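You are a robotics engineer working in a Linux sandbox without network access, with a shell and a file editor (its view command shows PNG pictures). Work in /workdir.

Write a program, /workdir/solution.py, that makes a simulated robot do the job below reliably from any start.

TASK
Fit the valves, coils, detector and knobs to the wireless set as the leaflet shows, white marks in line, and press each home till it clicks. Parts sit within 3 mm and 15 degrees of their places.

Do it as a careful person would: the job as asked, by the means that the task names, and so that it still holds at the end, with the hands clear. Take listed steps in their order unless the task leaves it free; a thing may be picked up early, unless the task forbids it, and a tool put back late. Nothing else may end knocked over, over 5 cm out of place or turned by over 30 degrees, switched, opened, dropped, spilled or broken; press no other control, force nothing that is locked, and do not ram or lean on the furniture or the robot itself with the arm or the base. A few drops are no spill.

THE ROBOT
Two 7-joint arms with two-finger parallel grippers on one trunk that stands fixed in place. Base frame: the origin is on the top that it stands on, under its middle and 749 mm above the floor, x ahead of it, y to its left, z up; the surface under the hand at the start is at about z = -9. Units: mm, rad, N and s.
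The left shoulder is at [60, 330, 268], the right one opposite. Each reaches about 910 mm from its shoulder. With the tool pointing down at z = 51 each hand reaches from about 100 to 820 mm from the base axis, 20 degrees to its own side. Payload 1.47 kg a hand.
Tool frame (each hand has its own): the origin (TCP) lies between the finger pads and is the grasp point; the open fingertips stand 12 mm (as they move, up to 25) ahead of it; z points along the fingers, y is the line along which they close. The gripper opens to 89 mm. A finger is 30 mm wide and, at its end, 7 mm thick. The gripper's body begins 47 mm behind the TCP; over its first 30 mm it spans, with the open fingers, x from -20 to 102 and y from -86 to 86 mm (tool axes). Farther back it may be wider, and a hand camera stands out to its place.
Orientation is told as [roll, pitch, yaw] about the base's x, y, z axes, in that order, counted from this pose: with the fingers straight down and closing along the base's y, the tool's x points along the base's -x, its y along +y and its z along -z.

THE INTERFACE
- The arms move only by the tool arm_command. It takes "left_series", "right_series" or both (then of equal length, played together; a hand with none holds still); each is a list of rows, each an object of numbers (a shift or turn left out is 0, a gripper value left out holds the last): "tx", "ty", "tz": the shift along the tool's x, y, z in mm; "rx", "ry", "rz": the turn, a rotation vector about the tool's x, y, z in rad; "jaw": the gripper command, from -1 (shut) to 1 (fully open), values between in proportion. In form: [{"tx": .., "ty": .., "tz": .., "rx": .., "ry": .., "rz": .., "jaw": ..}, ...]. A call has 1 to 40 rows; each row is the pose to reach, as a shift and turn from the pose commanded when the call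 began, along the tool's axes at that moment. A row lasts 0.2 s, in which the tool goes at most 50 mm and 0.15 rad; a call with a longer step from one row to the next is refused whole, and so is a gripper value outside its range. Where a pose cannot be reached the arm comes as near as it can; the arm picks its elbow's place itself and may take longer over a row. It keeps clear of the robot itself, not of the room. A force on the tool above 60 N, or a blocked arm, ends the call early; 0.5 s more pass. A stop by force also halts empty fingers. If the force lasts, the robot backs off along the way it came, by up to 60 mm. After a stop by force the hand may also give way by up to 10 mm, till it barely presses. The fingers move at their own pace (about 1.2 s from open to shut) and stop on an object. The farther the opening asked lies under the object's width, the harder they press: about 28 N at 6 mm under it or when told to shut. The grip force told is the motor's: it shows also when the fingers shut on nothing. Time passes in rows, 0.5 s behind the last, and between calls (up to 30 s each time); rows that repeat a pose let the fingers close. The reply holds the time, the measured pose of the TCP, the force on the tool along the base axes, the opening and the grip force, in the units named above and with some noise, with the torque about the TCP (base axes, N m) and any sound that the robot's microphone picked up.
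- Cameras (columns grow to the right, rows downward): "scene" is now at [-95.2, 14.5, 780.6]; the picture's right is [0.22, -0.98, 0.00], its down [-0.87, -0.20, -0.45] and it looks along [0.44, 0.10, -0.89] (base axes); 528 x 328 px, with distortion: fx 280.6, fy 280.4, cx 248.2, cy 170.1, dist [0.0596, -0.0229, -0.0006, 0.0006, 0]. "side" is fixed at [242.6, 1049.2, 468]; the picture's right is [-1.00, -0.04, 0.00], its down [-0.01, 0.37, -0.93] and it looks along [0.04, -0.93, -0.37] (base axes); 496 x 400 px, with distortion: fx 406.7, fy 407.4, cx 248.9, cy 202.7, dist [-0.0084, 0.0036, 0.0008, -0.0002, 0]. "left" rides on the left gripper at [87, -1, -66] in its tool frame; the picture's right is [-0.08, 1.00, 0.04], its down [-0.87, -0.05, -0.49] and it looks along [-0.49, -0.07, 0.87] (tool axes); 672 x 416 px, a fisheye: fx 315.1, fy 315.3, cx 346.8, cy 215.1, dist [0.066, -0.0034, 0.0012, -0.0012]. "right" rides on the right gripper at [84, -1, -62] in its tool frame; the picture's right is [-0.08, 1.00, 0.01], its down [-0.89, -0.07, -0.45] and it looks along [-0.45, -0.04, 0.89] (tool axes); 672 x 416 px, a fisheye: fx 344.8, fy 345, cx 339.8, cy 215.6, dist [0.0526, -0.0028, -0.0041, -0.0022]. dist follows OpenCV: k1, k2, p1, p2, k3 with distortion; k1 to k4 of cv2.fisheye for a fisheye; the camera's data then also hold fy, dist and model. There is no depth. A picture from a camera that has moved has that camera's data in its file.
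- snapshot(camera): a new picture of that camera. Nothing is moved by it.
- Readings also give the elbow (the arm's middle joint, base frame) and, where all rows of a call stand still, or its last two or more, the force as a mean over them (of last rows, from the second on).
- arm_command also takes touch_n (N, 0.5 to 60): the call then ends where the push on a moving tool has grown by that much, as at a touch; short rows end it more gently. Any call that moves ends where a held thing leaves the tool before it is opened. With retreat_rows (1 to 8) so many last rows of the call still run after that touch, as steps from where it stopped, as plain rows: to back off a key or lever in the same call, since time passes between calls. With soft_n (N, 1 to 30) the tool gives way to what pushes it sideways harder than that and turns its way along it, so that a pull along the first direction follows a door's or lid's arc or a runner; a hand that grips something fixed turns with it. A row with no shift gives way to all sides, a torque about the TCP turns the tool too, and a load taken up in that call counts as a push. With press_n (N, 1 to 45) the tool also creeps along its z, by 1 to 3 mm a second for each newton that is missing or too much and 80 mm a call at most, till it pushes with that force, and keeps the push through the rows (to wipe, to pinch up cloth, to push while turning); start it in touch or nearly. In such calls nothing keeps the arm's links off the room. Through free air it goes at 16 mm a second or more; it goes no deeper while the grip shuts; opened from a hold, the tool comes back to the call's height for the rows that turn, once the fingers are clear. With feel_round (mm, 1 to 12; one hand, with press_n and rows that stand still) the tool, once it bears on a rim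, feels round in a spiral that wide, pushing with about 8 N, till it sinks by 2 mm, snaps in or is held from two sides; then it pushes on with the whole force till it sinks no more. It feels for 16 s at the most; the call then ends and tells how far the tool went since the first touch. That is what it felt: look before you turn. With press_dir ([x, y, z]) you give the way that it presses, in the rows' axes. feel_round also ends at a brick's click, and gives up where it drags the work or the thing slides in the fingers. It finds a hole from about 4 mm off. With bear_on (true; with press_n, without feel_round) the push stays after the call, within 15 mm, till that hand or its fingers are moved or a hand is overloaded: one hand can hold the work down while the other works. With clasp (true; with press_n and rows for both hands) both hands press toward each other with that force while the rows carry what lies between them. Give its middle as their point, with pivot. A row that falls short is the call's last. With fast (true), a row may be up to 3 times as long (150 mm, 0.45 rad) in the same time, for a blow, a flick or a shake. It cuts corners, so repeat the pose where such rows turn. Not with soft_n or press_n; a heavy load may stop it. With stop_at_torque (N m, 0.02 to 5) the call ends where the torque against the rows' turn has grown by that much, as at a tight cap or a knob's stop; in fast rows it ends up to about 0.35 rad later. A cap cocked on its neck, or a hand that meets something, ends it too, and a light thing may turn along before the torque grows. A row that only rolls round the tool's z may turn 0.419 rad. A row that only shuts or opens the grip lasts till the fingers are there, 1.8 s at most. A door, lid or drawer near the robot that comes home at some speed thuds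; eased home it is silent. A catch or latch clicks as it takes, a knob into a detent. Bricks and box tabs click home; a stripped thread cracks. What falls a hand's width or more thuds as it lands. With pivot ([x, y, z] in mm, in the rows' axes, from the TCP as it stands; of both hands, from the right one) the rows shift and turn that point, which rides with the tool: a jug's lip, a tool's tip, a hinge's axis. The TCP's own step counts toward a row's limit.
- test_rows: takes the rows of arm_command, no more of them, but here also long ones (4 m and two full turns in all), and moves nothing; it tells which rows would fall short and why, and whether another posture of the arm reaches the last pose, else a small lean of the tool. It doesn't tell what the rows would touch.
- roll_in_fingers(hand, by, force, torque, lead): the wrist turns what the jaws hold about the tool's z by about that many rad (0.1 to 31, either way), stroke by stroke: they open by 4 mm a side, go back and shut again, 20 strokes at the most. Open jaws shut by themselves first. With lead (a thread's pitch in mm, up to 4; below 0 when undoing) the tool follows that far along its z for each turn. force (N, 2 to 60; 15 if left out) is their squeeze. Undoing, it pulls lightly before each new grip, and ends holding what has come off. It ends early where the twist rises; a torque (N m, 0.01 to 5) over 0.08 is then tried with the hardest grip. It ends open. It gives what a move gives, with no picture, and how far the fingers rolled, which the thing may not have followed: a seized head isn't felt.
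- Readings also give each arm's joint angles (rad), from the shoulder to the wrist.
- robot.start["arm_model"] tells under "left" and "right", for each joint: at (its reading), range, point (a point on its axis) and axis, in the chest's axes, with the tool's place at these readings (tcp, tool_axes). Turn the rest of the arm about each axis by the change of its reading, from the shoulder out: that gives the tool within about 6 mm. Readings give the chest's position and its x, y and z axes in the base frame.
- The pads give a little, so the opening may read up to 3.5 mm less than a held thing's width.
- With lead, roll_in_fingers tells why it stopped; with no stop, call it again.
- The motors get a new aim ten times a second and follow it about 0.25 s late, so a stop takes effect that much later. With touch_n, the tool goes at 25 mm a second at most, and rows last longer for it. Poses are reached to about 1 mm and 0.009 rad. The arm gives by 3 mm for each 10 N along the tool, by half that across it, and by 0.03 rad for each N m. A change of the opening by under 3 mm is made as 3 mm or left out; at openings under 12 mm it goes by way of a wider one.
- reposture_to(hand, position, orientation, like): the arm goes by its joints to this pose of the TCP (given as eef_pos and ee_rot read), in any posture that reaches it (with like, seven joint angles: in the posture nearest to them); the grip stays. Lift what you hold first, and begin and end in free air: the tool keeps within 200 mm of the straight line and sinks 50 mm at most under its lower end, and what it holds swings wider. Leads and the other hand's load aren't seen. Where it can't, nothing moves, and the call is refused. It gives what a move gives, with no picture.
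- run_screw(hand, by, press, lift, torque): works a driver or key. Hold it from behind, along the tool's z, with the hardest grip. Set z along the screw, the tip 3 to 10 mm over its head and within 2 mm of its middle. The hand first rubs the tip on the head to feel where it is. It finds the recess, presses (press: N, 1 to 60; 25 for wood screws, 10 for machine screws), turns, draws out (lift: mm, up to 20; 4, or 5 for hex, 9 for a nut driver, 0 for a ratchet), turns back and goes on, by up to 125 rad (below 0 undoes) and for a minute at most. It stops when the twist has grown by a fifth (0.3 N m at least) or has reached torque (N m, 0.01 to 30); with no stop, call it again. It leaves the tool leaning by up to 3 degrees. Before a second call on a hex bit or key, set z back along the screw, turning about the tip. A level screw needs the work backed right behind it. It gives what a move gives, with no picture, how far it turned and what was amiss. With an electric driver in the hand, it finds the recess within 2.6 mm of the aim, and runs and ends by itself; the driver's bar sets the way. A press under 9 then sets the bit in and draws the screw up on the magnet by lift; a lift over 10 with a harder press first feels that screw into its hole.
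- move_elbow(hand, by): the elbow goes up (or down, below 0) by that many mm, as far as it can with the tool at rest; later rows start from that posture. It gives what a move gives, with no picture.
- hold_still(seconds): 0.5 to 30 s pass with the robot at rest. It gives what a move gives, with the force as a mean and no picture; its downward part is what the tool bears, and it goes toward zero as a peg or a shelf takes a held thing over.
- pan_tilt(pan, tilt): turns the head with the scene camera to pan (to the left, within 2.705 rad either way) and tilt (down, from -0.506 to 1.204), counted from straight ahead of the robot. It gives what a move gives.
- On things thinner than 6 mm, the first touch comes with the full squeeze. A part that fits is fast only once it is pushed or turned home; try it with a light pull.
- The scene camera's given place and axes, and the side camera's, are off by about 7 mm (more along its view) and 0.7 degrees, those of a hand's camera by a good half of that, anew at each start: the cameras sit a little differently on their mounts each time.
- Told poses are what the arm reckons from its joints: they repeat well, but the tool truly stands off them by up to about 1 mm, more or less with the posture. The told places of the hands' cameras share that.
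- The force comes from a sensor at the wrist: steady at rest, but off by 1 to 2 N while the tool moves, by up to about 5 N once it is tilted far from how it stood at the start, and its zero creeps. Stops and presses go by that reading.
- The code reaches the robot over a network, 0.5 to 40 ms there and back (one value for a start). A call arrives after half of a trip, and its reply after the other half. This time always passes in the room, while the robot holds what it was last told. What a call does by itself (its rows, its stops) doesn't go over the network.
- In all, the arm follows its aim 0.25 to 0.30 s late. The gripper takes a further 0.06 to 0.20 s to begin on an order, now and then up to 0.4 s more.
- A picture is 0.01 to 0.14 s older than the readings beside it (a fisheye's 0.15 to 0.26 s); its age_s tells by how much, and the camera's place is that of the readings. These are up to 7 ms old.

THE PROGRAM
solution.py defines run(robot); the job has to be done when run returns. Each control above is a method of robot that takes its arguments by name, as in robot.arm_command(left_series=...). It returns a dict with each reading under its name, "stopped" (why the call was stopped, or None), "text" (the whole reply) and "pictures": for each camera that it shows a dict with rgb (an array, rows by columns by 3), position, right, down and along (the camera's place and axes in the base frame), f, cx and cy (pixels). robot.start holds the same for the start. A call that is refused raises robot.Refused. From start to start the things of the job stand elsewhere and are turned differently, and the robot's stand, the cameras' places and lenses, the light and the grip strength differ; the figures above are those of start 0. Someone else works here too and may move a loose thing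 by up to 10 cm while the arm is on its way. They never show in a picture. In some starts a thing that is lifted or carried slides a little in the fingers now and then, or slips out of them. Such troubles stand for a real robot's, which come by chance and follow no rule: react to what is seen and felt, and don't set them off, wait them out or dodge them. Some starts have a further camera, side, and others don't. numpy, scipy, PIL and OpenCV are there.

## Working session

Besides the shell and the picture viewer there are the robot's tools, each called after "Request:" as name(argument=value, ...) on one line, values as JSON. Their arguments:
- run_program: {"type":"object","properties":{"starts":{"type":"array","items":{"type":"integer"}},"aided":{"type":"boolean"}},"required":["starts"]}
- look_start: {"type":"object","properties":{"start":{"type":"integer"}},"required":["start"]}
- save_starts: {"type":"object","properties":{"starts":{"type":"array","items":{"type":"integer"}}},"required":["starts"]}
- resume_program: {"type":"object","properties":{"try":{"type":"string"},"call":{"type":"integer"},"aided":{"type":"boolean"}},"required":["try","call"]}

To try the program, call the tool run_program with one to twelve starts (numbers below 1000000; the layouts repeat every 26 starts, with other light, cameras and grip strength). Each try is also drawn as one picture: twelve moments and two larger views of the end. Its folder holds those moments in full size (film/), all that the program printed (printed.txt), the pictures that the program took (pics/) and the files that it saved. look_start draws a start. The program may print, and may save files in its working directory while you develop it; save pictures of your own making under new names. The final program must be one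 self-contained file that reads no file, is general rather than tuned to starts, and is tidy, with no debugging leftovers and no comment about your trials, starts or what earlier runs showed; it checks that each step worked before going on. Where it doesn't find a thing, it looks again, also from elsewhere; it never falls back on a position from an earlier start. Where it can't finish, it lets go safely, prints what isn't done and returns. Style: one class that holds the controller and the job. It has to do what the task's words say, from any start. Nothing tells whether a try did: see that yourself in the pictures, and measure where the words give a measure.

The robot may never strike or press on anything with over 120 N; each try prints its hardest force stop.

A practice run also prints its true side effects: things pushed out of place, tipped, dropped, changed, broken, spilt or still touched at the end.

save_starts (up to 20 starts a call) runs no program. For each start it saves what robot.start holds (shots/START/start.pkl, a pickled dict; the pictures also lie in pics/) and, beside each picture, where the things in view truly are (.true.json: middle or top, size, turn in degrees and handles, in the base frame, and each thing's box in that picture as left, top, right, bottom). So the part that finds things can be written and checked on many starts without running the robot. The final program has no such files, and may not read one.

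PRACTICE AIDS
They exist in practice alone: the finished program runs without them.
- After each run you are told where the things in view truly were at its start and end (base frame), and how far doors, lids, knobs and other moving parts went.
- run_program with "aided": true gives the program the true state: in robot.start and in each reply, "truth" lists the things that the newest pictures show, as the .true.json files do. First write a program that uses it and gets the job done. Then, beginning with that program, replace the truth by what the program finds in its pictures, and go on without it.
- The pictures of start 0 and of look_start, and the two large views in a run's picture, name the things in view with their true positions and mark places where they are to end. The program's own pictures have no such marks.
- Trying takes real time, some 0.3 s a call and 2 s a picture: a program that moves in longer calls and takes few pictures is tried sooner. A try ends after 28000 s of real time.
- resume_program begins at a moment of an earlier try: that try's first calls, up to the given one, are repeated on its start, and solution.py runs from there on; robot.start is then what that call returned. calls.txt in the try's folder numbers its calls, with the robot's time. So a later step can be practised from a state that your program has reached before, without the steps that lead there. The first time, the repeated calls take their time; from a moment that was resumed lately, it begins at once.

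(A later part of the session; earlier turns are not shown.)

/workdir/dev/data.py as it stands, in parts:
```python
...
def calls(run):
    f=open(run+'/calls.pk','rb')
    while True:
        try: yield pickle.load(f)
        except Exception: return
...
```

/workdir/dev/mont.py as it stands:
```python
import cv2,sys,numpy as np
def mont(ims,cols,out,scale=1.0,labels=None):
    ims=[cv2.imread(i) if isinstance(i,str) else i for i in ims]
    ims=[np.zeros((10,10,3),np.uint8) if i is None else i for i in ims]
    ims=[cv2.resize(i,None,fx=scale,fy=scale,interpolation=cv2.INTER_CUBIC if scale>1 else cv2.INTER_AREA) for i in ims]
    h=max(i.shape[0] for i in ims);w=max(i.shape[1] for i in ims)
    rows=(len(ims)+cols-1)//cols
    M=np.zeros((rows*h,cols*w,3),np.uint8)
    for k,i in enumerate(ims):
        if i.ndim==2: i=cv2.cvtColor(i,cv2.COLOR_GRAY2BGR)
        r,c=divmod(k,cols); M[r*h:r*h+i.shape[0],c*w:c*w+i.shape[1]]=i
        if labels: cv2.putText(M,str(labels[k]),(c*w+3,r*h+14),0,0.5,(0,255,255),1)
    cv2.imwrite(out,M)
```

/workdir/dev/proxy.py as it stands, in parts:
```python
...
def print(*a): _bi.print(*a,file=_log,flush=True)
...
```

Request:
run_program(starts=[111,106,116], aided=true)

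```text
start 111: the program ran to its end; ended at 738 s after 498 calls; force stops 4, the hardest at 73 N; side effects: none; picture: runs/011_start111/film.png
truly, at the start (base frame, mm): wireless set middle [365.0, 90.0, 33.0], turned -98.0 degrees; green valve middle [413.0, -198.0, 10.0], turned 123.0 degrees; red valve middle [99.0, -115.0, 10.0], turned -70.0 degrees; blue valve middle [158.0, -8.0, 10.0], turned -37.0 degrees; yellow valve middle [233.0, -294.0, 10.0], turned -67.0 degrees; orange coil middle [293.0, 478.0, 2.0], turned 62.0 degrees; purple coil middle [651.0, 456.0, 2.0], turned 167.0 degrees; crystal detector middle [164.0, 172.0, 2.0], turned -47.0 degrees; tuning knob middle [519.0, 424.0, 5.0], turned 3.0 degrees; small knob middle [591.0, 280.0, 5.0], turned -52.0 degrees; tuning knob middle [418.0, 472.0, 5.0], turned 29.0 degrees; coil block middle [434.0, 336.0, 3.0], turned -103.0 degrees; valve block middle [295.0, -189.0, 0.0], turned -104.0 degrees; leaflet middle [659.0, -18.0, 130.0], turned -109.0 degrees
truly, at the end (base frame, mm): wireless set middle [361.0, 92.0, 33.0], turned -98.0 degrees; green valve middle [393.0, 23.0, 96.0], turned -94.0 degrees; red valve middle [409.0, 138.0, 96.0], turned -98.0 degrees; blue valve middle [384.0, -36.0, 96.0], turned -99.0 degrees; yellow valve middle [233.0, -294.0, 10.0], turned -67.0 degrees; orange coil middle [419.0, 202.0, 97.0], turned -98.0 degrees; purple coil middle [345.0, 213.0, 91.0], turned -98.0 degrees; crystal detector middle [335.0, 149.0, 79.0], turned 82.0 degrees; tuning knob middle [324.0, 84.0, 69.0], turned -100.0 degrees; small knob middle [316.0, 30.0, 70.0], turned -54.0 degrees; tuning knob middle [308.0, -24.0, 69.0], turned -100.0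 degrees
SEATED tuning knob False 0.75 [-1.84  1.22  2.67] [1.24 1.76 0.34]
SEATED tuning knob False 0.77 [-2.2   1.17  2.65] [ 1.86  1.6  -0.  ]
SEATED small knob False 0.89 [-0.15  0.35  2.3 ] [-0.35 -0.7   0.7 ]
SEATED crystal detector False 0.77 [ 0.48 -1.1  -1.34] [ 0.4  -0.07  0.01]
SEATED purple coil False 0.71 [-0.36  3.45 -1.51] [ 4.39  0.87 -1.67]
SEATED orange coil False 0.96 [ 0.07 -0.77  0.43] [ 0.82 -0.21  0.66]
SEATED red valve False 0.36 [ 0.22 -1.56  0.33] [-0.29  0.25  0.02]
yellow valve no hand can take it where it lies
yellow valve no hand can take it where it lies
yellow valve no hand can take it where it lies
yellow valve no hand can take it where it lies
solution.py:1440: UserWarning: Gimbal lock detected. Setting third angle to zero since it is not possible to uniquely determine all angles.
  self.travel(plan.hand, plan.over_goal)
SEATED green valve False 0.27 [-1.25 -1.73  0.24] [-1.35  0.29  0.53]
SEATED blue valve False 0.35 [ 0.22 -1.24  0.72] [-0.88  0.69 -0.  ]
real 713 cpu 54

start 106: the program ran to its end; ended at 2389 s after 1757 calls; force stops 0; side effects: wireless detector on the floor; wireless knob a was dropped, not set down; picture: runs/011_start106/film.png
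truly, at the start (base frame, mm): wireless set middle [296.0, 174.0, 37.0], turned -80.0 degrees; green valve middle [457.0, 134.0, 14.0], turned -75.0 degrees; red valve middle [110.0, -63.0, 14.0], turned 164.0 degrees; blue valve middle [183.0, -193.0, 14.0], turned 159.0 degrees; yellow valve middle [512.0, -147.0, 14.0], turned 19.0 degrees; orange coil middle [400.0, 385.0, 6.0], turned -158.0 degrees; purple coil middle [434.0, 560.0, 6.0], turned 111.0 degrees; crystal detector middle [207.0, 601.0, 6.0], turned -169.0 degrees; tuning knob middle [94.0, 494.0, 9.0], turned -108.0 degrees; small knob middle [151.0, 194.0, 9.0], turned -4.0 degrees; tuning knob middle [281.0, 514.0, 9.0], turned 51.0 degrees; valve block middle [358.0, -139.0, 3.0], turned -65.0 degrees; leaflet middle [581.0, 243.0, 137.0], turned -78.0 degrees
truly, at the end (base frame, mm): wireless set middle [296.0, 174.0, 37.0], turned -80.0 degrees; green valve middle [457.0, 134.0, 14.0], turned -75.0 degrees; red valve middle [327.0, 234.0, 102.0], turned -80.0 degrees; blue valve middle [357.0, 59.0, 102.0], turned -81.0 degrees; yellow valve middle [469.0, -55.0, 37.0], turned 74.0 degrees; orange coil middle [400.0, 385.0, 6.0], turned -158.0 degrees; purple coil middle [241.0, 285.0, 96.0], turned -80.0 degrees; crystal detector middle [-116.0, 248.0, -721.0], turned -173.0 degrees; tuning knob middle [333.0, 511.0, 9.0], turned 98.0 degrees; small knob middle [272.0, 100.0, 74.0], turned 9.0 degrees; tuning knob middle [282.0, 45.0, 74.0], turned -78.0 degrees
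tuning knob the left arm finds no way to its goal
tuning knob it is nowhere to be seen
tuning knob it is nowhere to be seen
tuning knob it is nowhere to be seen
SEATED tuning knob False 0.55 [ 0.09 -0.4  -0.31] [0.97 0.6  2.56]
small knob the right arm finds no way to its goal
small knob the right arm finds no way to its goal
small knob the right arm finds no way to its goal
SEATED small knob False 0.93 [0.66 0.51 2.32] [0.13 0.05 0.07]
crystal detector the left arm finds no way to its goal
crystal detector it is nowhere to be seen
crystal detector it is nowhere to be seen
crystal detector it is nowhere to be seen
SEATED purple coil False 0.67 [-0.02  0.34 -0.94] [ 1.26 -0.16 -1.61]
orange coil no hand can take it where it lies
orange coil no hand can take it where it lies
orange coil no hand can take it where it lies
orange coil the fingers met something on their way to it
solution.py:1440: UserWarning: Gimbal lock detected. Setting third angle to zero since it is not possible to uniquely determine all angles.
  self.travel(plan.hand, plan.over_goal)
SEATED red valve False 0.35 [-0.15 -1.59 -0.32] [-0.03  0.07  0.18]
yellow valve it is nowhere to be seen
yellow valve it is nowhere to be seen
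yellow valve it is nowhere to be seen
green valve no hand can take it where it lies
green valve no hand can take it where it lies
green valve no hand can take it where it lies
green valve no hand can take it where it lies
SEATED blue valve False 0.33 [-0.45 -0.12 -0.94] [0.67 0.91 0.65]
real 2343 cpu 161

start 116: the program ran to its end; ended at 902 s after 651 calls; force stops 6, the hardest at 64 N; side effects: none; picture: runs/011_start116/film.png
truly, at the start (base frame, mm): wireless set middle [266.0, -113.0, 34.0], turned -95.0 degrees; green valve middle [379.0, -339.0, 10.0], turned -149.0 degrees; red valve middle [385.0, -175.0, 10.0], turned 147.0 degrees; blue valve middle [70.0, -154.0, 10.0], turned -44.0 degrees; yellow valve middle [347.0, -548.0, 10.0], turned -86.0 degrees; orange coil middle [544.0, 185.0, 3.0], turned 72.0 degrees; purple coil middle [411.0, 25.0, 3.0], turned -4.0 degrees; crystal detector middle [397.0, -79.0, 3.0], turned -32.0 degrees; tuning knob middle [132.0, 198.0, 6.0], turned 174.0 degrees; small knob middle [53.0, 218.0, 6.0], turned 41.0 degrees; tuning knob middle [374.0, 375.0, 6.0], turned -68.0 degrees; leaflet middle [583.0, -164.0, 122.0], turned -105.0 degrees; coil block middle [321.0, 144.0, 4.0], turned -118.0 degrees; valve block middle [258.0, -393.0, 0.0], turned -94.0 degrees
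truly, at the end (base frame, mm): wireless set middle [267.0, -114.0, 34.0], turned -95.0 degrees; green valve middle [468.0, 118.0, 34.0], turned -103.0 degrees; red valve middle [313.0, -64.0, 98.0], turned -91.0 degrees; blue valve middle [278.0, -320.0, 19.0], turned 157.0 degrees; yellow valve middle [307.0, -123.0, 98.0], turned -99.0 degrees; orange coil middle [319.0, 0.0, 98.0], turned -95.0 degrees; purple coil middle [411.0, 25.0, 3.0], turned -4.0 degrees; crystal detector middle [397.0, -79.0, 3.0], turned -32.0 degrees; tuning knob middle [220.0, -233.0, 70.0], turned -95.0 degrees; small knob middle [225.0, -178.0, 70.0], turned -149.0 degrees; tuning knob middle [230.0, -124.0, 70.0], turned -94.0 degrees
SEATED tuning knob False 0.67 [ 0.36 -1.06  1.14] [ 0.56 -0.55  1.53]
SEATED tuning knob False 0.61 [-0.05 -2.82  7.64] [-0.74 -0.23 -0.19]
SEATED small knob False 0.78 [0.19 0.28 0.5 ] [ 0.22 -0.24 -0.52]
crystal detector no hand can take it where it lies
crystal detector no hand can take it where it lies
crystal detector no hand can take it where it lies
crystal detector no hand can take it where it lies
purple coil no hand can take it where it lies
purple coil no hand can take it where it lies
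purple coil no hand can take it where it lies
purple coil no hand can take it where it lies
SEATED orange coil False 0.93 [ 0.21 -0.65 -1.22] [-0.38  0.17 -0.07]
red valve its white mark is not to be seen
SEATED red valve False 0.56 [-1.12 -0.68  0.99] [-0.14 -0.67  0.3 ]
SEATED yellow valve False 0.61 [-0.72 -0.45  0.17] [-0.25  0.8  -0.51]
green valve its white mark is not to be seen
green valve the fingers missed it
green valve the fingers missed it
blue valve the right arm finds no way to its goal
blue valve it is no longer where it was
blue valve no hand can take it where it lies
blue valve no hand can take it where it lies
real 855 cpu 76
```

View /workdir/runs/011_start111/film.png

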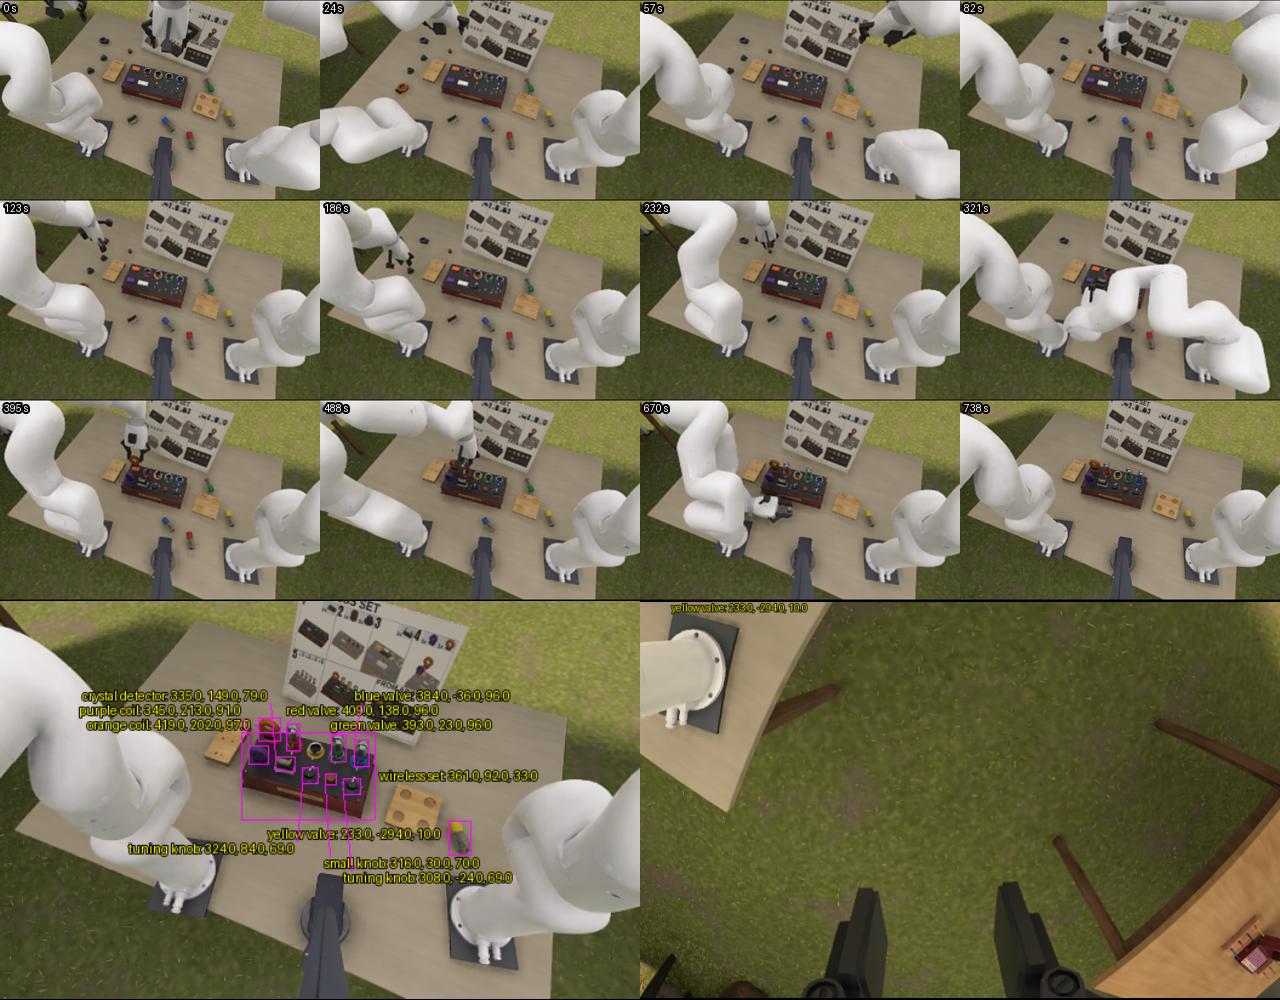

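```bash
cd /workdir && grep -n "PLAN" runs/011_start111/log.txt | head -20; awk '/PLAN/{c++} c==1' runs/011_start111/log.txt | cut -c1-260 | head -70
```

```text
85:PLAN tuning knob left True 0.1 (array([ 0., 60.]), np.float64(0.0023147752243691914)) 6 [519.18 422.8   -4.93] [327.63  81.55  57.54]
132:PLAN tuning knob left True 0.2 (array([ 0., 60.]), np.float64(0.019951094769393454)) 6 [418.66 471.09  -5.2 ] [311.86 -26.67  57.54]
177:PLAN small knob left True 0.2 (array([  0., 120.]), np.float64(0.06068653929910854)) 6 [591.41 278.98  -4.93] [319.74  27.44  57.54]
222:PLAN crystal detector right True 13.2 (array([ 90., 180.]), np.float64(0.01718258246430427)) 6 [171.95 177.96   2.48] [339.01 146.58  69.52]
278:PLAN purple coil left True 9.6 (array([ 70., 180.]), np.float64(0.04446484537110122)) 6 [646.95 434.75   2.81] [348.39 210.95  69.52]
324:PLAN orange coil left True 2.2 (array([-25.,   0.]), np.float64(0.03396749923825539)) 6 [270.14 490.6    2.99] [423.02 200.07  69.52]
370:PLAN red valve right False 3.1 (array([ 45., 180.]), np.float64(0.20335021285122462)) 6 [ 137.46 -107.5     8.1 ] [204.    92.    -5.43]
411:PLAN red valve left True 0.2 (array([  0., 180.]), np.float64(0.0013460563447018627)) 6 [190.02  93.76  -7.16] [413.64 135.7   57.54]
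489:PLAN green valve right False 3.0 (array([ 90., 180.]), np.float64(0.023790818353669935)) 6 [ 377.86 -214.      8.15] [ 492.   -268.     -5.43]
540:PLAN green valve right True 0.3 (array([  0., 150.]), np.float64(0.04172248177781135)) 6 [ 491.82 -267.23   -6.23] [396.79  20.02  57.54]
587:PLAN blue valve left False 3.3 (array([ 90., 180.]), np.float64(0.00702836537861005)) 6 [187.69  19.26   8.37] [204.    92.    -5.43]
644:PLAN blue valve left True 0.3 (array([  0., 180.]), np.float64(0.002323780050528848)) 6 [203.84  91.29  -6.11] [388.36 -37.82  57.54]
PLAN tuning knob left True 0.1 (array([ 0., 60.]), np.float64(0.0023147752243691914)) 6 [519.18 422.8   -4.93] [327.63  81.55  57.54]
  #82 transfer/pick/set_jaw l t126.2 p[501.1, 407.2, 133.0] F[0.2, -0.1, 0.2] w36.8 g0.0   cpu 0.9
  #83 pick/travel/swing l t130.6 p[518.4, 422.9, 82.9] F[-0.2, 0.0, -0.1] w36.8 g0.0  
  #84 transfer/pick/look l t131.6 p[518.4, 422.9, 83.0] F[-0.3, -0.2, 0.0] w36.8 g0.1 {'seconds': 0.5} 
  #85 transfer/pick/look snap left
confirm 0.8801800946310381 (np.float64(0.13436464788762606), np.float64(0.07390283510357219))
  both 0.8738546561388307 (np.float64(0.07120909266081504), np.float64(0.02610327570035309)) low 0.17010964153819153 [-0.01 -0.01  1.  ]
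  #86 transfer/pick/move l t132.6 p[519.5, 422.5, 63.2] F[-0.1, -0.6, 0.1] w36.8 g0.2  
  #87 transfer/pick/move l t134.6 p[519.9, 422.8, 27.9] F[-0.1, -0.4, 0.2] w36.8 g0.1 {'touch_n': 7} 
  #88 transfer/pick/set_jaw l t136.1 p[519.9, 422.7, 28.1] F[-0.2, -0.4, 0.6] w26.0 g25.4  
  #89 pick/rise/move l t137.7 p[519.3, 422.6, 83.4] F[0.0, -0.8, 0.0] w26.0 g24.9  
  #90 transfer/pick/look l t138.7 p[519.2, 422.6, 83.0] F[0.1, -0.8, 0.2] w26.0 g24.9 {'seconds': 0.5} 
  #91 transfer/pick/look snap left
grip 0.8251285924688339 (array([-0.24,  0.11,  0.68]), array([-0.04,  3.58,  0.47]))
  #92 transfer/travel/swing l t141.3 p[328.5, 82.0, 158.1] F[-0.2, -0.3, 0.1] w26.0 g25.0  
  #93 transfer/travel/move l t143.0 p[328.3, 81.3, 118.4] F[0.0, -0.4, -0.1] w26.0 g25.0  
  #94 transfer/insert/look l t144.0 p[328.3, 81.4, 118.3] F[-0.1, -0.2, -0.1] w26.0 g24.7 {'seconds': 0.5} 
  #95 transfer/insert/look snap left
grip 0.8438563466285877 (array([ 0.62,  0.06, -0.5 ]), array([ 0.14, -0.08,  0.34]))
deck 0.8412998207274967 [-0.56 -0.3   0.35]
  #96 transfer/insert/move l t145.1 p[327.6, 81.9, 108.8] F[0.1, -0.2, -0.1] w26.0 g25.5  
  #97 transfer/insert/look l t146.1 p[327.8, 82.0, 108.8] F[0.0, -0.4, -0.1] w26.0 g25.1 {'seconds': 0.5} 
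  #98 transfer/insert/look snap left
grip 0.7989779560164096 (array([ 0.29,  0.08, -0.18]), array([0.1 , 0.06, 0.28]))
  #99 transfer/insert/move l t147.9 p[328.3, 82.0, 103.6] F[-0.4, 1.0, 0.0] w26.0 g25.0 {'touch_n': 5} stopped in row 6 (left hand): the force on the tool changed by as much as was asked; the commanded pose now lies on the row's line, as far along as the tool 
touched 12.557449834310546 of 13.481443655346695
  #100 transfer/insert/move l t165.9 p[327.2, 82.7, 93.7] F[-1.1, -7.4, 4.9] w26.0 g25.6 {'press_n': 10, 'feel_round': 4} the left tool went since the first touch: [-0.9, 0.3, -0.5]
  #101 insert/push/move l t167.6 p[327.5, 82.4, 93.4] F[-3.0, -3.6, 16.6] w26.0 g25.3  
  push 10 left [ 0.3  -0.3   2.36]
  #102 insert/push/move l t169.8 p[327.7, 82.1, 92.7] F[-8.3, 0.8, 34.1] w26.0 g25.3  
  push 20 left [ 0.5  -0.6   1.66]
  #103 insert/push/move l t172.3 p[327.8, 82.2, 86.9] F[-14.1, 6.5, 49.5] w26.0 g26.4  heard: snap
  push 32 left [ 0.6  -0.5  -4.14]
  #104 insert/push/move l t173.7 p[327.3, 82.6, 87.0] F[-1.4, 2.4, 1.4] w26.0 g26.1  stops so far: 1, the hardest at 64 N | stopped in row 5 (left hand): the force on the tool passed its limit at 64 N (the readings are from after the stop); the commanded pose 
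  push 46 left [ 0.1  -0.1  -4.04]
  #105 insert/push/move l t174.5 p[327.3, 82.6, 87.1] F[3.3, -1.5, -9.5] w26.0 g25.9  stops so far: 1, the hardest at 64 N
  #106 insert/let_go/set_jaw l t176.2 p[327.3, 82.6, 87.0] F[-0.3, 0.0, 0.1] w34.8 g0.0  stops so far: 1, the hardest at 64 N
  #107 let_go/rise/move l t177.6 p[327.0, 82.5, 136.3] F[-0.1, -0.1, 0.3] w34.8 g0.1  stops so far: 1, the hardest at 64 N
  #108 transfer/insert/look l t178.6 p[326.9, 82.3, 135.9] F[-0.1, -0.2, 0.3] w34.8 g0.0 {'seconds': 0.5} stops so far: 1, the hardest at 64 N
  #109 transfer/insert/look snap left
deck 0.8331216132225281 [-1.05 -0.06  0.23]
SEATED tuning knob False 0.75 [-1.84  1.22  2.67] [1.24 1.76 0.34]
  #110 look_at/travel/swing l t181.0 p[475.8, 417.1, 111.1] F[0.6, -0.1, 1.2] w34.8 g0.2  stops so far: 1, the hardest at 64 N
  #111 locate/look_at/look l t182.0 p[475.8, 417.1, 111.0] F[0.5, -0.2, 1.4] w34.8 g0.0 {'seconds': 0.5} stops so far: 1, the hardest at 64 N
  #112 locate/look_at/look snap left
spot tuning knob [np.float64(0.5), np.float64(-0.07)] [0.15 0.03 0.29]
mark 24.0 0.5777123655586957
```

```bash
cd /workdir && for r in 111 106 116; do echo == $r; grep -E "^PLAN|touched|feel_round|insert/push|SEATED" runs/011_start$r/log.txt | sed -E 's/stops so far: [0-9]+, the hardest at [0-9]+ N( \|)?//; s/transfer\/insert\/move|insert\/push\/move//; s/np.float64\([^)]*\)//; s/\{[^}]*\}//; s/\(the readings.*//; s/ t[0-9.]+ / /' | cut -c1-170; done | head -150
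```

```text
== 111
PLAN tuning knob left True 0.1 (array([ 0., 60.]), ) 6 [519.18 422.8   -4.93] [327.63  81.55  57.54]
touched 12.557449834310546 of 13.481443655346695
  #100  l p[327.2, 82.7, 93.7] F[-1.1, -7.4, 4.9] w26.0 g25.6  the left tool went since the first touch: [-0.9, 0.3, -0.5]
  #101  l p[327.5, 82.4, 93.4] F[-3.0, -3.6, 16.6] w26.0 g25.3  
  #102  l p[327.7, 82.1, 92.7] F[-8.3, 0.8, 34.1] w26.0 g25.3  
  #103  l p[327.8, 82.2, 86.9] F[-14.1, 6.5, 49.5] w26.0 g26.4  heard: snap
  #104  l p[327.3, 82.6, 87.0] F[-1.4, 2.4, 1.4] w26.0 g26.1   stopped in row 5 (left hand): the force on the tool passed its limit at 64 N 
  #105  l p[327.3, 82.6, 87.1] F[3.3, -1.5, -9.5] w26.0 g25.9  
SEATED tuning knob False 0.75 [-1.84  1.22  2.67] [1.24 1.76 0.34]
PLAN tuning knob left True 0.2 (array([ 0., 60.]), ) 6 [418.66 471.09  -5.2 ] [311.86 -26.67  57.54]
touched 3.161765677656092 of 13.481443655346695
  #131  l p[311.7, -24.6, 90.4] F[-3.3, 7.0, 13.8] w26.0 g24.7  
  #132  l p[311.6, -25.4, 89.6] F[-8.2, 14.0, 30.1] w26.0 g24.3  
  #133  l p[311.1, -25.4, 87.1] F[-13.9, 21.2, 49.6] w26.0 g25.0  heard: snap | 
  #134  l p[310.2, -24.7, 87.1] F[-2.3, 2.0, 2.8] w26.0 g24.9   stopped in row 4 (left hand): the force on the tool passed its limit at 64 N 
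  #135  l p[310.2, -24.7, 87.1] F[-3.6, 1.7, 1.3] w26.0 g24.8  
SEATED tuning knob False 0.77 [-2.2   1.17  2.65] [ 1.86  1.6  -0.  ]
PLAN small knob left True 0.2 (array([  0., 120.]), ) 6 [591.41 278.98  -4.93] [319.74  27.44  57.54]
touched 2.523031074818732 of 13.481443655346695
  #161  l p[318.1, 28.2, 90.4] F[-4.2, 3.9, 12.2] w22.0 g27.9  
  #162  l p[318.4, 28.7, 89.0] F[-8.1, 10.9, 28.4] w22.0 g27.2  heard: snap | 
  #163  l p[318.7, 28.8, 84.6] F[-10.3, 18.3, 42.3] w22.0 g27.0  
  #164  l p[317.4, 29.5, 82.8] F[-1.6, 1.9, 0.7] w22.0 g27.0   stopped in row 7 (left hand): the force on the tool passed its limit at 73 N 
  #165  l p[317.8, 29.3, 86.5] F[-2.2, 3.6, -1.6] w22.0 g26.9  heard: pop | 
SEATED small knob False 0.89 [-0.15  0.35  2.3 ] [-0.35 -0.7   0.7 ]
PLAN crystal detector right True 13.2 (array([ 90., 180.]), ) 6 [171.95 177.96   2.48] [339.01 146.58  69.52]
touched 14.643780199862334 of 11.313099570920304
  #199  r p[317.1, 151.6, 103.1] F[0.0, 0.0, 1.1] w37.6 g27.3  the right tool went since the first touch: [-4.1, 2.0, -11.1] | heard: snap |  stopped in row 5 (right hand
  #200  r p[317.4, 151.5, 103.2] F[-2.4, -2.1, 9.1] w37.6 g27.2  
  #201  r p[317.6, 151.4, 103.1] F[-5.2, -7.8, 22.3] w37.6 g27.7  
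  #202  r p[317.6, 151.3, 102.6] F[-10.7, -14.3, 40.2] w37.6 g28.1  
  #203  r p[317.2, 151.0, 100.2] F[0.3, 1.4, -5.2] w37.6 g27.4   stopped in row 8 (right hand): the force on the tool passed its limit at 62 N 
  #204  r p[317.3, 151.0, 100.4] F[-0.3, -1.6, -5.6] w37.6 g27.2  
SEATED crystal detector False 0.77 [ 0.48 -1.1  -1.34] [ 0.4  -0.07  0.01]
PLAN purple coil left True 9.6 (array([ 70., 180.]), ) 6 [646.95 434.75   2.81] [348.39 210.95  69.52]
touched 0.17857510203742777 of 11.313099570920304
  #232  l p[369.8, 208.7, 101.1] F[-0.5, 1.0, 0.2] w43.2 g23.0  
  #233  l p[369.9, 209.0, 99.7] F[-1.1, 2.2, 4.0] w43.2 g23.5  heard: snap | 
  #234  l p[369.7, 209.0, 99.7] F[0.9, 1.9, 6.5] w43.2 g23.3  
  #235  l p[369.7, 209.0, 99.4] F[1.3, 3.2, 24.3] w43.2 g22.8  
  #236  l p[369.7, 209.1, 99.6] F[0.7, 4.8, 16.0] w43.2 g22.9  
SEATED purple coil False 0.71 [-0.36  3.45 -1.51] [ 4.39  0.87 -1.67]
PLAN orange coil left True 2.2 (array([-25.,   0.]), ) 6 [270.14 490.6    2.99] [423.02 200.07  69.52]
touched 2.4432871167925043 of 11.313099570920304
  #263  l p[436.8, 198.0, 122.0] F[-5.3, 2.1, 12.1] w54.3 g23.7  heard: snap | 
  #264  l p[436.8, 198.0, 122.0] F[-10.7, 4.9, 26.6] w54.3 g23.8  
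  #265  l p[439.3, 197.7, 114.1] F[-5.6, 3.4, 26.5] w54.3 g23.3  
  #266  l p[438.5, 197.9, 109.7] F[0.8, 3.4, 27.7] w54.3 g23.4  
  #267  l p[435.9, 199.7, 109.3] F[9.7, 1.5, -0.5] w54.3 g27.1  
SEATED orange coil False 0.96 [ 0.07 -0.77  0.43] [ 0.82 -0.21  0.66]
PLAN red valve right False 3.1 (array([ 45., 180.]), ) 6 [ 137.46 -107.5     8.1 ] [204.    92.    -5.43]
PLAN red valve left True 0.2 (array([  0., 180.]), ) 6 [190.02  93.76  -7.16] [413.64 135.7   57.54]
touched 9.917394309814853 of 15.744063569530756
  #328  l p[415.3, 137.1, 131.7] F[-2.6, 3.4, 13.7] w33.5 g27.6  
  #329  l p[417.0, 136.7, 127.2] F[-7.7, 4.9, 28.7] w33.5 g27.5  heard: snap | 
  #330  l p[417.2, 136.5, 126.9] F[-11.2, 8.6, 46.6] w33.5 g27.7  
  #331  l p[418.9, 135.8, 115.6] F[-2.4, 7.7, 46.9] w33.5 g27.5  
  #332  l p[413.8, 136.6, 114.2] F[5.6, 1.2, 20.9] w33.5 g26.7  
SEATED red valve False 0.36 [ 0.22 -1.56  0.33] [-0.29  0.25  0.02]
PLAN green valve right False 3.0 (array([ 90., 180.]), ) 6 [ 377.86 -214.      8.15] [ 492.   -268.     -5.43]
PLAN green valve right True 0.3 (array([  0., 150.]), ) 6 [ 491.82 -267.23   -6.23] [396.79  20.02  57.54]
touched 11.001824234943626 of 15.744063569530756
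  #415  r p[394.9, 20.5, 133.7] F[-2.6, -7.8, 13.6] w33.5 g27.7  
  #416  r p[395.4, 20.5, 130.8] F[-5.2, -11.0, 25.2] w33.5 g27.4  
  #417  r p[394.6, 22.2, 128.0] F[-12.9, -17.2, 40.6] w33.5 g27.5  heard: snap | 
  #418  r p[394.6, 22.9, 120.9] F[-14.1, -17.6, 48.2] w33.5 g27.5  
  #419  r p[394.5, 22.9, 120.8] F[-5.2, -7.5, 29.3] w33.5 g27.3  
SEATED green valve False 0.27 [-1.25 -1.73  0.24] [-1.35  0.29  0.53]
PLAN blue valve left False 3.3 (array([ 90., 180.]), ) 6 [187.69  19.26   8.37] [204.    92.    -5.43]
PLAN blue valve left True 0.3 (array([  0., 180.]), ) 6 [203.84  91.29  -6.11] [388.36 -37.82  57.54]
touched 10.660418357079692 of 15.744063569530756
  #487  l p[387.2, -36.0, 133.8] F[-2.7, 4.4, 13.5] w33.5 g27.2  
  #488  l p[388.2, -36.3, 129.0] F[-3.1, 7.0, 24.2] w33.5 g27.4  heard: snap | 
  #489  l p[388.1, -36.4, 129.0] F[-6.8, 12.7, 41.2] w33.5 g27.8  
  #490  l p[389.6, -37.0, 119.8] F[-4.5, 10.7, 47.2] w33.5 g27.5  
  #491  l p[386.0, -36.6, 118.8] F[3.1, 1.3, 27.4] w33.5 g26.5  
SEATED blue valve False 0.35 [ 0.22 -1.24  0.72] [-0.88  0.69 -0.  ]
== 106
PLAN tuning knob left True 1.3 (array([  0., 300.]), ) 6 [ 94.53 493.98  -1.86] [262.48 153.97  61.71]
PLAN tuning knob left True 0.2 (array([  0., 180.]), ) 6 [281.26 512.84  -1.67] [281.97  44.88  61.71]
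touched 1.0729679381687305 of 13.661591404697425
  #653  l p[282.3, 45.4, 98.5] F[-0.9, 1.6, 6.9] w26.8 g26.5  
  #654  l p[282.9, 45.3, 96.3] F[-2.3, 6.6, 17.5] w26.8 g27.3  
  #655  l p[282.8, 45.7, 91.8] F[-1.4, 7.0, 22.0] w26.8 g27.2  heard: snap
  #656  l p[282.8, 45.6, 91.5] F[-5.2, 14.0, 38.9] w26.8 g27.0  
  #657  l p[282.8, 45.7, 91.5] F[0.4, 6.0, 23.4] w26.8 g26.6  
SEATED tuning knob False 0.55 [ 0.09 -0.4  -0.31] [0.97 0.6  2.56]
PLAN small knob right True 0.1 (array([  0., 120.]), ) 6 [150.75 193.65  -1.66] [272.23  99.43  61.71]
PLAN small knob right True 0.3 (array([  0., 240.]), ) 6 [151.3  194.38  -1.32] [272.23  99.43  61.71]
PLAN small knob right True 0.3 (array([ 0., 60.]), ) 6 [150.38 194.09  -1.58] [272.23  99.43  61.71]
PLAN small knob right True 0.9 (array([  0., 300.]), ) 6 [151.29 194.3   -1.59] [272.23  99.43  61.71]
touched 4.0539792891084545 of 13.661591404697425
  #733  r p[264.6, 94.2, 96.3] F[-0.5, -2.2, 12.2] w22.5 g22.8  
  #734  r p[265.3, 94.3, 91.0] F[-0.8, -3.9, 18.9] w22.5 g22.2  heard: snap
  #735  r p[265.7, 94.9, 86.9] F[0.2, -3.4, 24.4] w22.5 g21.2  
  #736  r p[265.8, 94.9, 86.8] F[-0.7, -7.3, 39.2] w22.5 g21.5  
  #737  r p[265.8, 94.9, 86.8] F[5.7, 3.5, 24.5] w22.5 g21.0  
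SEATED small knob False 0.93 [0.66 0.51 2.32] [0.13 0.05 0.07]
PLAN crystal detector left True 13.2 (array([ 90., 180.]), ) 6 [208.71 591.57   5.5 ] [252.6  220.14  73.84]
PLAN purple coil left True 9.3 (array([ 70., 180.]), ) 6 [414.14 550.13   6.2 ] [241.01 285.03  73.84]
touched -0.07167041083994263 of 11.464272507438398
  #1152  l p[264.6, 288.6, 106.3] F[0.0, 1.7, 3.0] w44.0 g24.7  
  #1153  l p[263.5, 288.6, 105.1] F[0.1, 1.9, 4.8] w44.0 g24.9  heard: snap
  #1154  l p[263.5, 288.5, 105.0] F[-0.3, 2.1, 12.0] w44.0 g24.3  
  #1155  l p[263.7, 288.6, 104.6] F[0.9, 3.3, 17.1] w44.0 g24.4  
  #1156  l p[263.7, 288.5, 104.8] F[0.2, 1.9, 8.7] w44.0 g24.3  
SEATED purple coil False 0.67 [-0.02  0.34 -0.94] [ 1.26 -0.16 -1.61]
PLAN orange coil left False 35.8 (array([-90.,   0.]), ) 3 [410.15 358.84   5.27] [415.59 456.41   6.49]
PLAN red valve left False 3.6 (array([ 90., 180.]), ) 6 [ 93.5  -98.04  12.3 ] [108.   164.    -2.11]
PLAN red valve right True 0.4 (array([  0., 180.]), ) 6 [110.41 163.57  -1.58] [327.84 233.58  61.71]
touched 15.855392827281747 of 15.954445906185105
  #1244  r p[328.5, 234.4, 135.1] F[0.6, 0.4, 1.2] w34.5 g21.9  the right tool went since the first touch: [0.3, 0.1, -5.4] | heard: snap | stopped in row 5 (right hand):
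  #1245  r p[328.5, 234.5, 135.1] F[-1.7, -4.8, 9.9] w34.5 g21.7  
  #1246  r p[329.4, 235.3, 134.4] F[-3.1, -8.8, 21.4] w34.5 g22.1  
  #1247  r p[330.4, 235.3, 122.8] F[-0.1, -6.3, 21.1] w34.0 g21.4  
  #1248  r p[330.7, 235.1, 118.6] F[0.6, -5.6, 20.8] w34.0 g21.2  
  #1249  r p[329.7, 234.5, 118.3] F[3.0, 3.1, 0.3] w34.0 g20.6  
SEATED red valve False 0.35 [-0.15 -1.59 -0.32] [-0.03  0.07  0.18]
PLAN yellow valve right False 2.4 (array([-25.,   0.]), ) 6 [ 504.86 -107.23   12.81] [468.   -52.    -2.11]
PLAN blue valve left False 2.4 (array([-40.,   0.]), ) 6 [ 163.42 -227.76   11.6 ] [156.   -76.    -2.11]
PLAN blue valve left True 0.2 (array([  0., 180.]), ) 6 [154.06 -75.62  -1.85] [359.09  58.66  61.71]
touched 14.146258672584281 of 15.954445906185105
  #1745  l p[358.8, 58.9, 133.7] F[0.7, -0.9, 0.2] w34.0 g21.0  the left tool went since the first touch: [2.0, 0.2, -5.8] | heard: snap | stopped in row 5 (left hand): i
  #1746  l p[359.3, 59.2, 133.8] F[-2.0, 2.0, 8.9] w34.0 g21.3  
  #1747  l p[360.2, 58.5, 131.7] F[-5.0, 5.2, 20.7] w34.5 g21.7  
  #1748  l p[360.3, 58.4, 123.3] F[-1.0, 5.6, 20.3] w34.0 g20.6  
  #1749  l p[360.2, 58.7, 119.0] F[-0.7, 5.6, 20.1] w34.0 g20.7  
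  #1750  l p[357.5, 58.8, 119.6] F[3.7, -3.0, -4.4] w34.0 g19.9  
SEATED blue valve False 0.33 [-0.45 -0.12 -0.94] [0.67 0.91 0.65]
== 116
PLAN tuning knob left True 0.2 (array([  0., 210.]), ) 6 [375.51 374.26  -3.33] [ 229.18 -122.52   58.93]
touched 1.6819904462448534 of 13.486694975575325
  #100  l p[229.6, -123.4, 94.5] F[-1.8, 1.9, 7.0] w26.0 g25.4  
  #101  l p[230.0, -123.5, 93.4] F[-4.4, 10.4, 22.2] w26.0 g25.5  
  #102  l p[229.4, -123.1, 92.4] F[-7.7, 16.9, 39.4] w26.0 g25.8  heard: snap
  #103  l p[229.5, -121.9, 88.9] F[-1.5, 1.5, 0.6] w26.0 g25.9   stopped in row 9 (left hand): the force on the tool passed its limit at 64 N 
  #104  l p[229.5, -121.9, 88.9] F[-0.2, 3.3, -6.8] w26.0 g25.3  
SEATED tuning knob False 0.67 [ 0.36 -1.06  1.14] [ 0.56 -0.55  1.53]
PLAN tuning knob right True 0.9 (array([ 15., 180.]), ) 6 [131.92 197.04  -3.38] [ 218.72 -231.42   58.93]
touched 7.550364387205448 of 13.486694975575325
  #136  r p[223.3, -230.5, 99.7] F[-14.3, 0.3, 33.4] w26.4 g24.8  
  #137  r p[224.4, -231.2, 91.0] F[-16.0, -1.1, 45.0] w26.4 g24.9  heard: snap | 
  #138  r p[223.6, -231.2, 90.8] F[-2.8, -0.5, 2.3] w26.4 g25.3   stopped in row 5 (right hand): the force on the tool passed its limit at 63 N 
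  #139  r p[223.8, -231.2, 90.8] F[-12.1, -4.8, 37.4] w26.4 g25.5  
  #140  r p[223.5, -231.2, 90.8] F[-11.3, -6.1, 34.2] w26.4 g25.8  
SEATED tuning knob False 0.61 [-0.05 -2.82  7.64] [-0.74 -0.23 -0.19]
PLAN small knob right True 1.2 (array([-15., 180.]), ) 6 [ 53.5  217.65  -3.18] [ 223.95 -176.97   58.93]
touched 13.00148046725917 of 13.486694975575325
  #169  r p[224.7, -180.9, 92.1] F[0.6, 0.8, 0.7] w22.4 g22.6  the right tool went since the first touch: [1.6, 0.1, -4.9] | heard: snap |  stopped in row 5 (right hand):
```

```bash
cd /workdir && cat runs/011_*/log.txt | grep -o "heard: [^|]*" | sort | uniq -c; cd dev; python3 -c "
from data import *
for n,kw,r in calls('/workdir/runs/011_start111'):
    if isinstance(r,dict) and 'heard' in r['text']:
        print(list(r)); print(r['text']); break
"
```

```text
      2 heard: pop 
      5 heard: snap
     16 heard: snap 
      1 heard: thud cpu 1.3
      1 heard: thud, thud
['stopped', 'text', 'time_s', 'left_eef_pos', 'left_ee_rot', 'left_contact_force', 'left_mean force', 'left_moment', 'left_gripper_width', 'left_gripper_force', 'left_joint angles', 'left_elbow', 'right_eef_pos', 'right_ee_rot', 'right_contact_force', 'right_mean force', 'right_moment', 'right_gripper_width', 'right_gripper_force', 'right_joint angles', 'right_elbow', "left joints allow a turn about the tool's z of", 'chest position', 'chest axes', 'head pan, tilt', 'heard', 'truth', 'pictures']
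time_s: 172.3
left_eef_pos: [327.8, 82.2, 86.9]
left_ee_rot: [-0.004, -0.063, -2.22]
left_contact_force: [-14.1, 6.5, 49.5]
left_mean force: [-14.06, 6.37, 49.4]
left_moment: [0.12, 0.35, 0.11]
left_gripper_width: 26.0
left_gripper_force: 26.4
left_joint angles: [0.545, -0.096, 0.18, 2.606, 0.138, 0.634, 1.534]
left_elbow: [75.2, 310.0, 565.0]
right_eef_pos: [108.4, -720.2, 402.1]
right_ee_rot: [0.0, -0.007, 1.646]
right_contact_force: [-0.2, 0.0, 0.1]
right_mean force: [-0.17, -0.04, 0.01]
right_moment: [0.01, -0.03, 0.0]
right_gripper_width: 88.8
right_gripper_force: 0.0
right_joint angles: [-1.396, -0.251, -0.042, 1.801, -0.01, 1.597, 0.058]
right_elbow: [53.9, -309.1, 565.0]
left joints allow a turn about the tool's z of: [4.538, -1.396]
chest position: [-0.3, 0.0, 268.1]
chest axes: [[1.0, 0.0, 0.0005], [0.0, 1.0, 0.0001], [-0.0005, -0.0001, 1.0]]
head pan, tilt: [0.12, 1.087]
heard: snap
```

```bash
cd /workdir && cat > dev/lg.sh <<'E'
#!/bin/bash
# usage: lg.sh run pattern before after [nth]
f=$(ls -d /workdir/runs/*_start$1 | tail -1)/log.txt
n=$(grep -n -E "$2" $f | sed -n "${5:-1}p" | cut -d: -f1)
sed -n "$((n-$3)),$((n+$4))p" $f | sed -E 's/stops so far: [0-9]+, the hardest at [0-9]+ N( \|)?//; s/np.float64\(([-0-9]*\.[0-9]{0,2})[^)]*\)/\1/g; s/\{.seconds.: 0.5\}//; s/\(the readings.*//; s/([0-9]\.[0-9]{2})[0-9]+/\1/g; s/the force on the tool changed by as much.*/TOUCH/' | cut -c1-${W:-230}
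E
chmod +x dev/lg.sh; dev/lg.sh 106 "finds no way" 14 5; echo; dev/lg.sh 106 "finds no way" 10 3 2; echo;  dev/lg.sh 106 "finds no way" 12 4 5
```

```text
  #92 pick/rise/move l t145.7 p[94.4, 494.5, 87.2] F[0.1, 0.1, -0.3] w26.5 g23.9  
  #93 transfer/pick/look l t146.7 p[94.4, 494.5, 87.0] F[0.2, 0.0, -0.5] w26.5 g23.5  
  #94 transfer/pick/look snap left
grip 0.81 (array([-1.27, -0.44,  1.33]), array([ 0.02,  1.67, -0.12]))
  #95 travel/rise/move l t149.1 p[94.6, 494.5, 307.6] F[0.0, 0.1, -0.4] w26.5 g23.6  
  #96 swing/swing/swing l t150.8 p[187.5, 662.8, 313.1] F[-0.5, -0.5, 1.6] w26.5 g23.0  
  #97 travel/swing/swing REFUSED it found no way there; nothing moved
  #98 travel/rise/move l t151.9 p[187.0, 662.4, 352.8] F[-0.4, -0.4, 1.4] w26.5 g23.6  
  #99 travel/swing/swing REFUSED it found no way there; nothing moved
  #100 travel/rise/move l t153.0 p[187.0, 662.5, 393.3] F[-0.4, -0.4, 1.7] w26.5 g24.0  
  #101 travel/swing/swing REFUSED it found no way there; nothing moved
  #102 swing/swing/swing l t154.6 p[414.5, 631.1, 509.2] F[-1.5, -0.8, 2.2] w26.5 g23.5  
  #103 travel/swing/swing REFUSED it found no way there; nothing moved
  #104 transfer/travel/swing REFUSED it found no way there; nothing moved
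tuning knob the left arm finds no way to its goal
  #105 recover/rise/move l t160.4 p[415.3, 631.0, 409.0] F[-1.2, -0.7, 1.9] w26.5 g23.4 {'touch_n': 4} 
  #106 travel/swing/swing l t162.4 p[418.1, 527.1, 279.0] F[-0.3, -0.7, 0.1] w26.5 g23.7  
  #107 look_at/travel/swing l t164.3 p[149.6, 491.6, 129.8] F[0.2, 0.7, -0.2] w26.5 g23.5  
  #108 locate/look_at/look l t165.3 p[150.9, 491.6, 129.7] F[0.1, 0.8, -0.1] w26.5 g23.1  
  #109 locate/look_at/look snap left

  #671 travel/rise/move r t943.4 p[545.9, -342.0, 312.3] F[0.3, 0.2, -0.4] w34.8 g0.1  
  #672 travel/swing/swing r t945.2 p[460.4, 0.3, 218.8] F[0.3, 0.4, -0.8] w34.8 g0.1  
  #673 pick/travel/swing REFUSED it found no way there; nothing moved
  #674 travel/rise/move r t946.6 p[461.2, -0.3, 309.3] F[0.4, 0.2, -0.1] w34.8 g0.1  
  #675 pick/travel/swing REFUSED it found no way there; nothing moved
  #676 travel/rise/move r t947.8 p[461.4, -0.0, 398.6] F[0.5, 0.1, -0.9] w34.8 g0.1  
  #677 pick/travel/swing REFUSED it found no way there; nothing moved
  #678 travel/rise/move r t948.8 p[461.9, -0.6, 438.5] F[0.2, 0.3, -0.9] w34.8 g0.1  
  #679 pick/travel/swing r t950.3 p[300.6, 10.2, 399.1] F[0.7, 0.7, -0.7] w34.8 g0.0  
  #680 pick/travel/swing REFUSED it found no way there; nothing moved
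small knob the right arm finds no way to its goal
  #681 look_at/travel/swing r t952.2 p[215.5, 206.1, 118.9] F[0.1, 0.7, -0.3] w34.8 g0.0  
  #682 locate/look_at/look r t953.2 p[216.0, 206.4, 119.6] F[0.2, 0.8, -0.3] w34.8 g0.0  
  #683 locate/look_at/look snap right

  #759 transfer/travel/swing l t1045.5 p[476.7, 433.7, 474.8] F[0.5, 0.5, -1.1] w38.0 g23.3  
  #760 travel/swing/swing l t1048.0 p[227.6, 278.0, 204.2] F[-0.4, 1.2, 3.1] w38.0 g23.6  
  #761 transfer/travel/swing REFUSED it found no way there; nothing moved
  #762 travel/rise/move l t1049.2 p[227.6, 277.8, 294.5] F[-0.5, 1.0, 2.9] w38.0 g23.3  
  #763 transfer/travel/swing REFUSED it found no way there; nothing moved
  #764 travel/rise/move l t1051.4 p[228.9, 278.1, 444.1] F[-0.3, 1.0, 2.9] w38.0 g23.4  
  #765 transfer/travel/swing l t1053.8 p[240.1, 272.6, 290.3] F[-0.7, 0.3, 3.3] w38.0 g23.5  
  #766 transfer/travel/swing REFUSED it found no way there; nothing moved
  #767 transfer/travel/swing l t1055.5 p[304.3, 270.7, 229.4] F[0.1, 0.9, 2.1] w38.0 g22.9  
  #768 transfer/travel/swing REFUSED it found no way there; nothing moved
  #769 transfer/travel/swing l t1058.3 p[356.0, 217.6, 437.3] F[0.5, 1.1, -1.1] w38.0 g22.9  
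  #770 travel/swing/swing REFUSED it found no way there; nothing moved
crystal detector the left arm finds no way to its goal
  #771 recover/rise/move l t1064.2 p[356.2, 217.0, 337.6] F[0.5, 1.1, -0.7] w38.0 g23.5 {'touch_n': 4} 
  #772 look_at/travel/swing l t1066.8 p[292.0, 638.9, 100.2] F[0.4, 1.5, -0.7] w38.0 g23.9  
  #773 locate/look_at/look l t1067.8 p[292.2, 639.0, 100.3] F[0.5, 1.6, -0.5] w38.0 g23.6  
  #774 locate/look_at/look snap left
```

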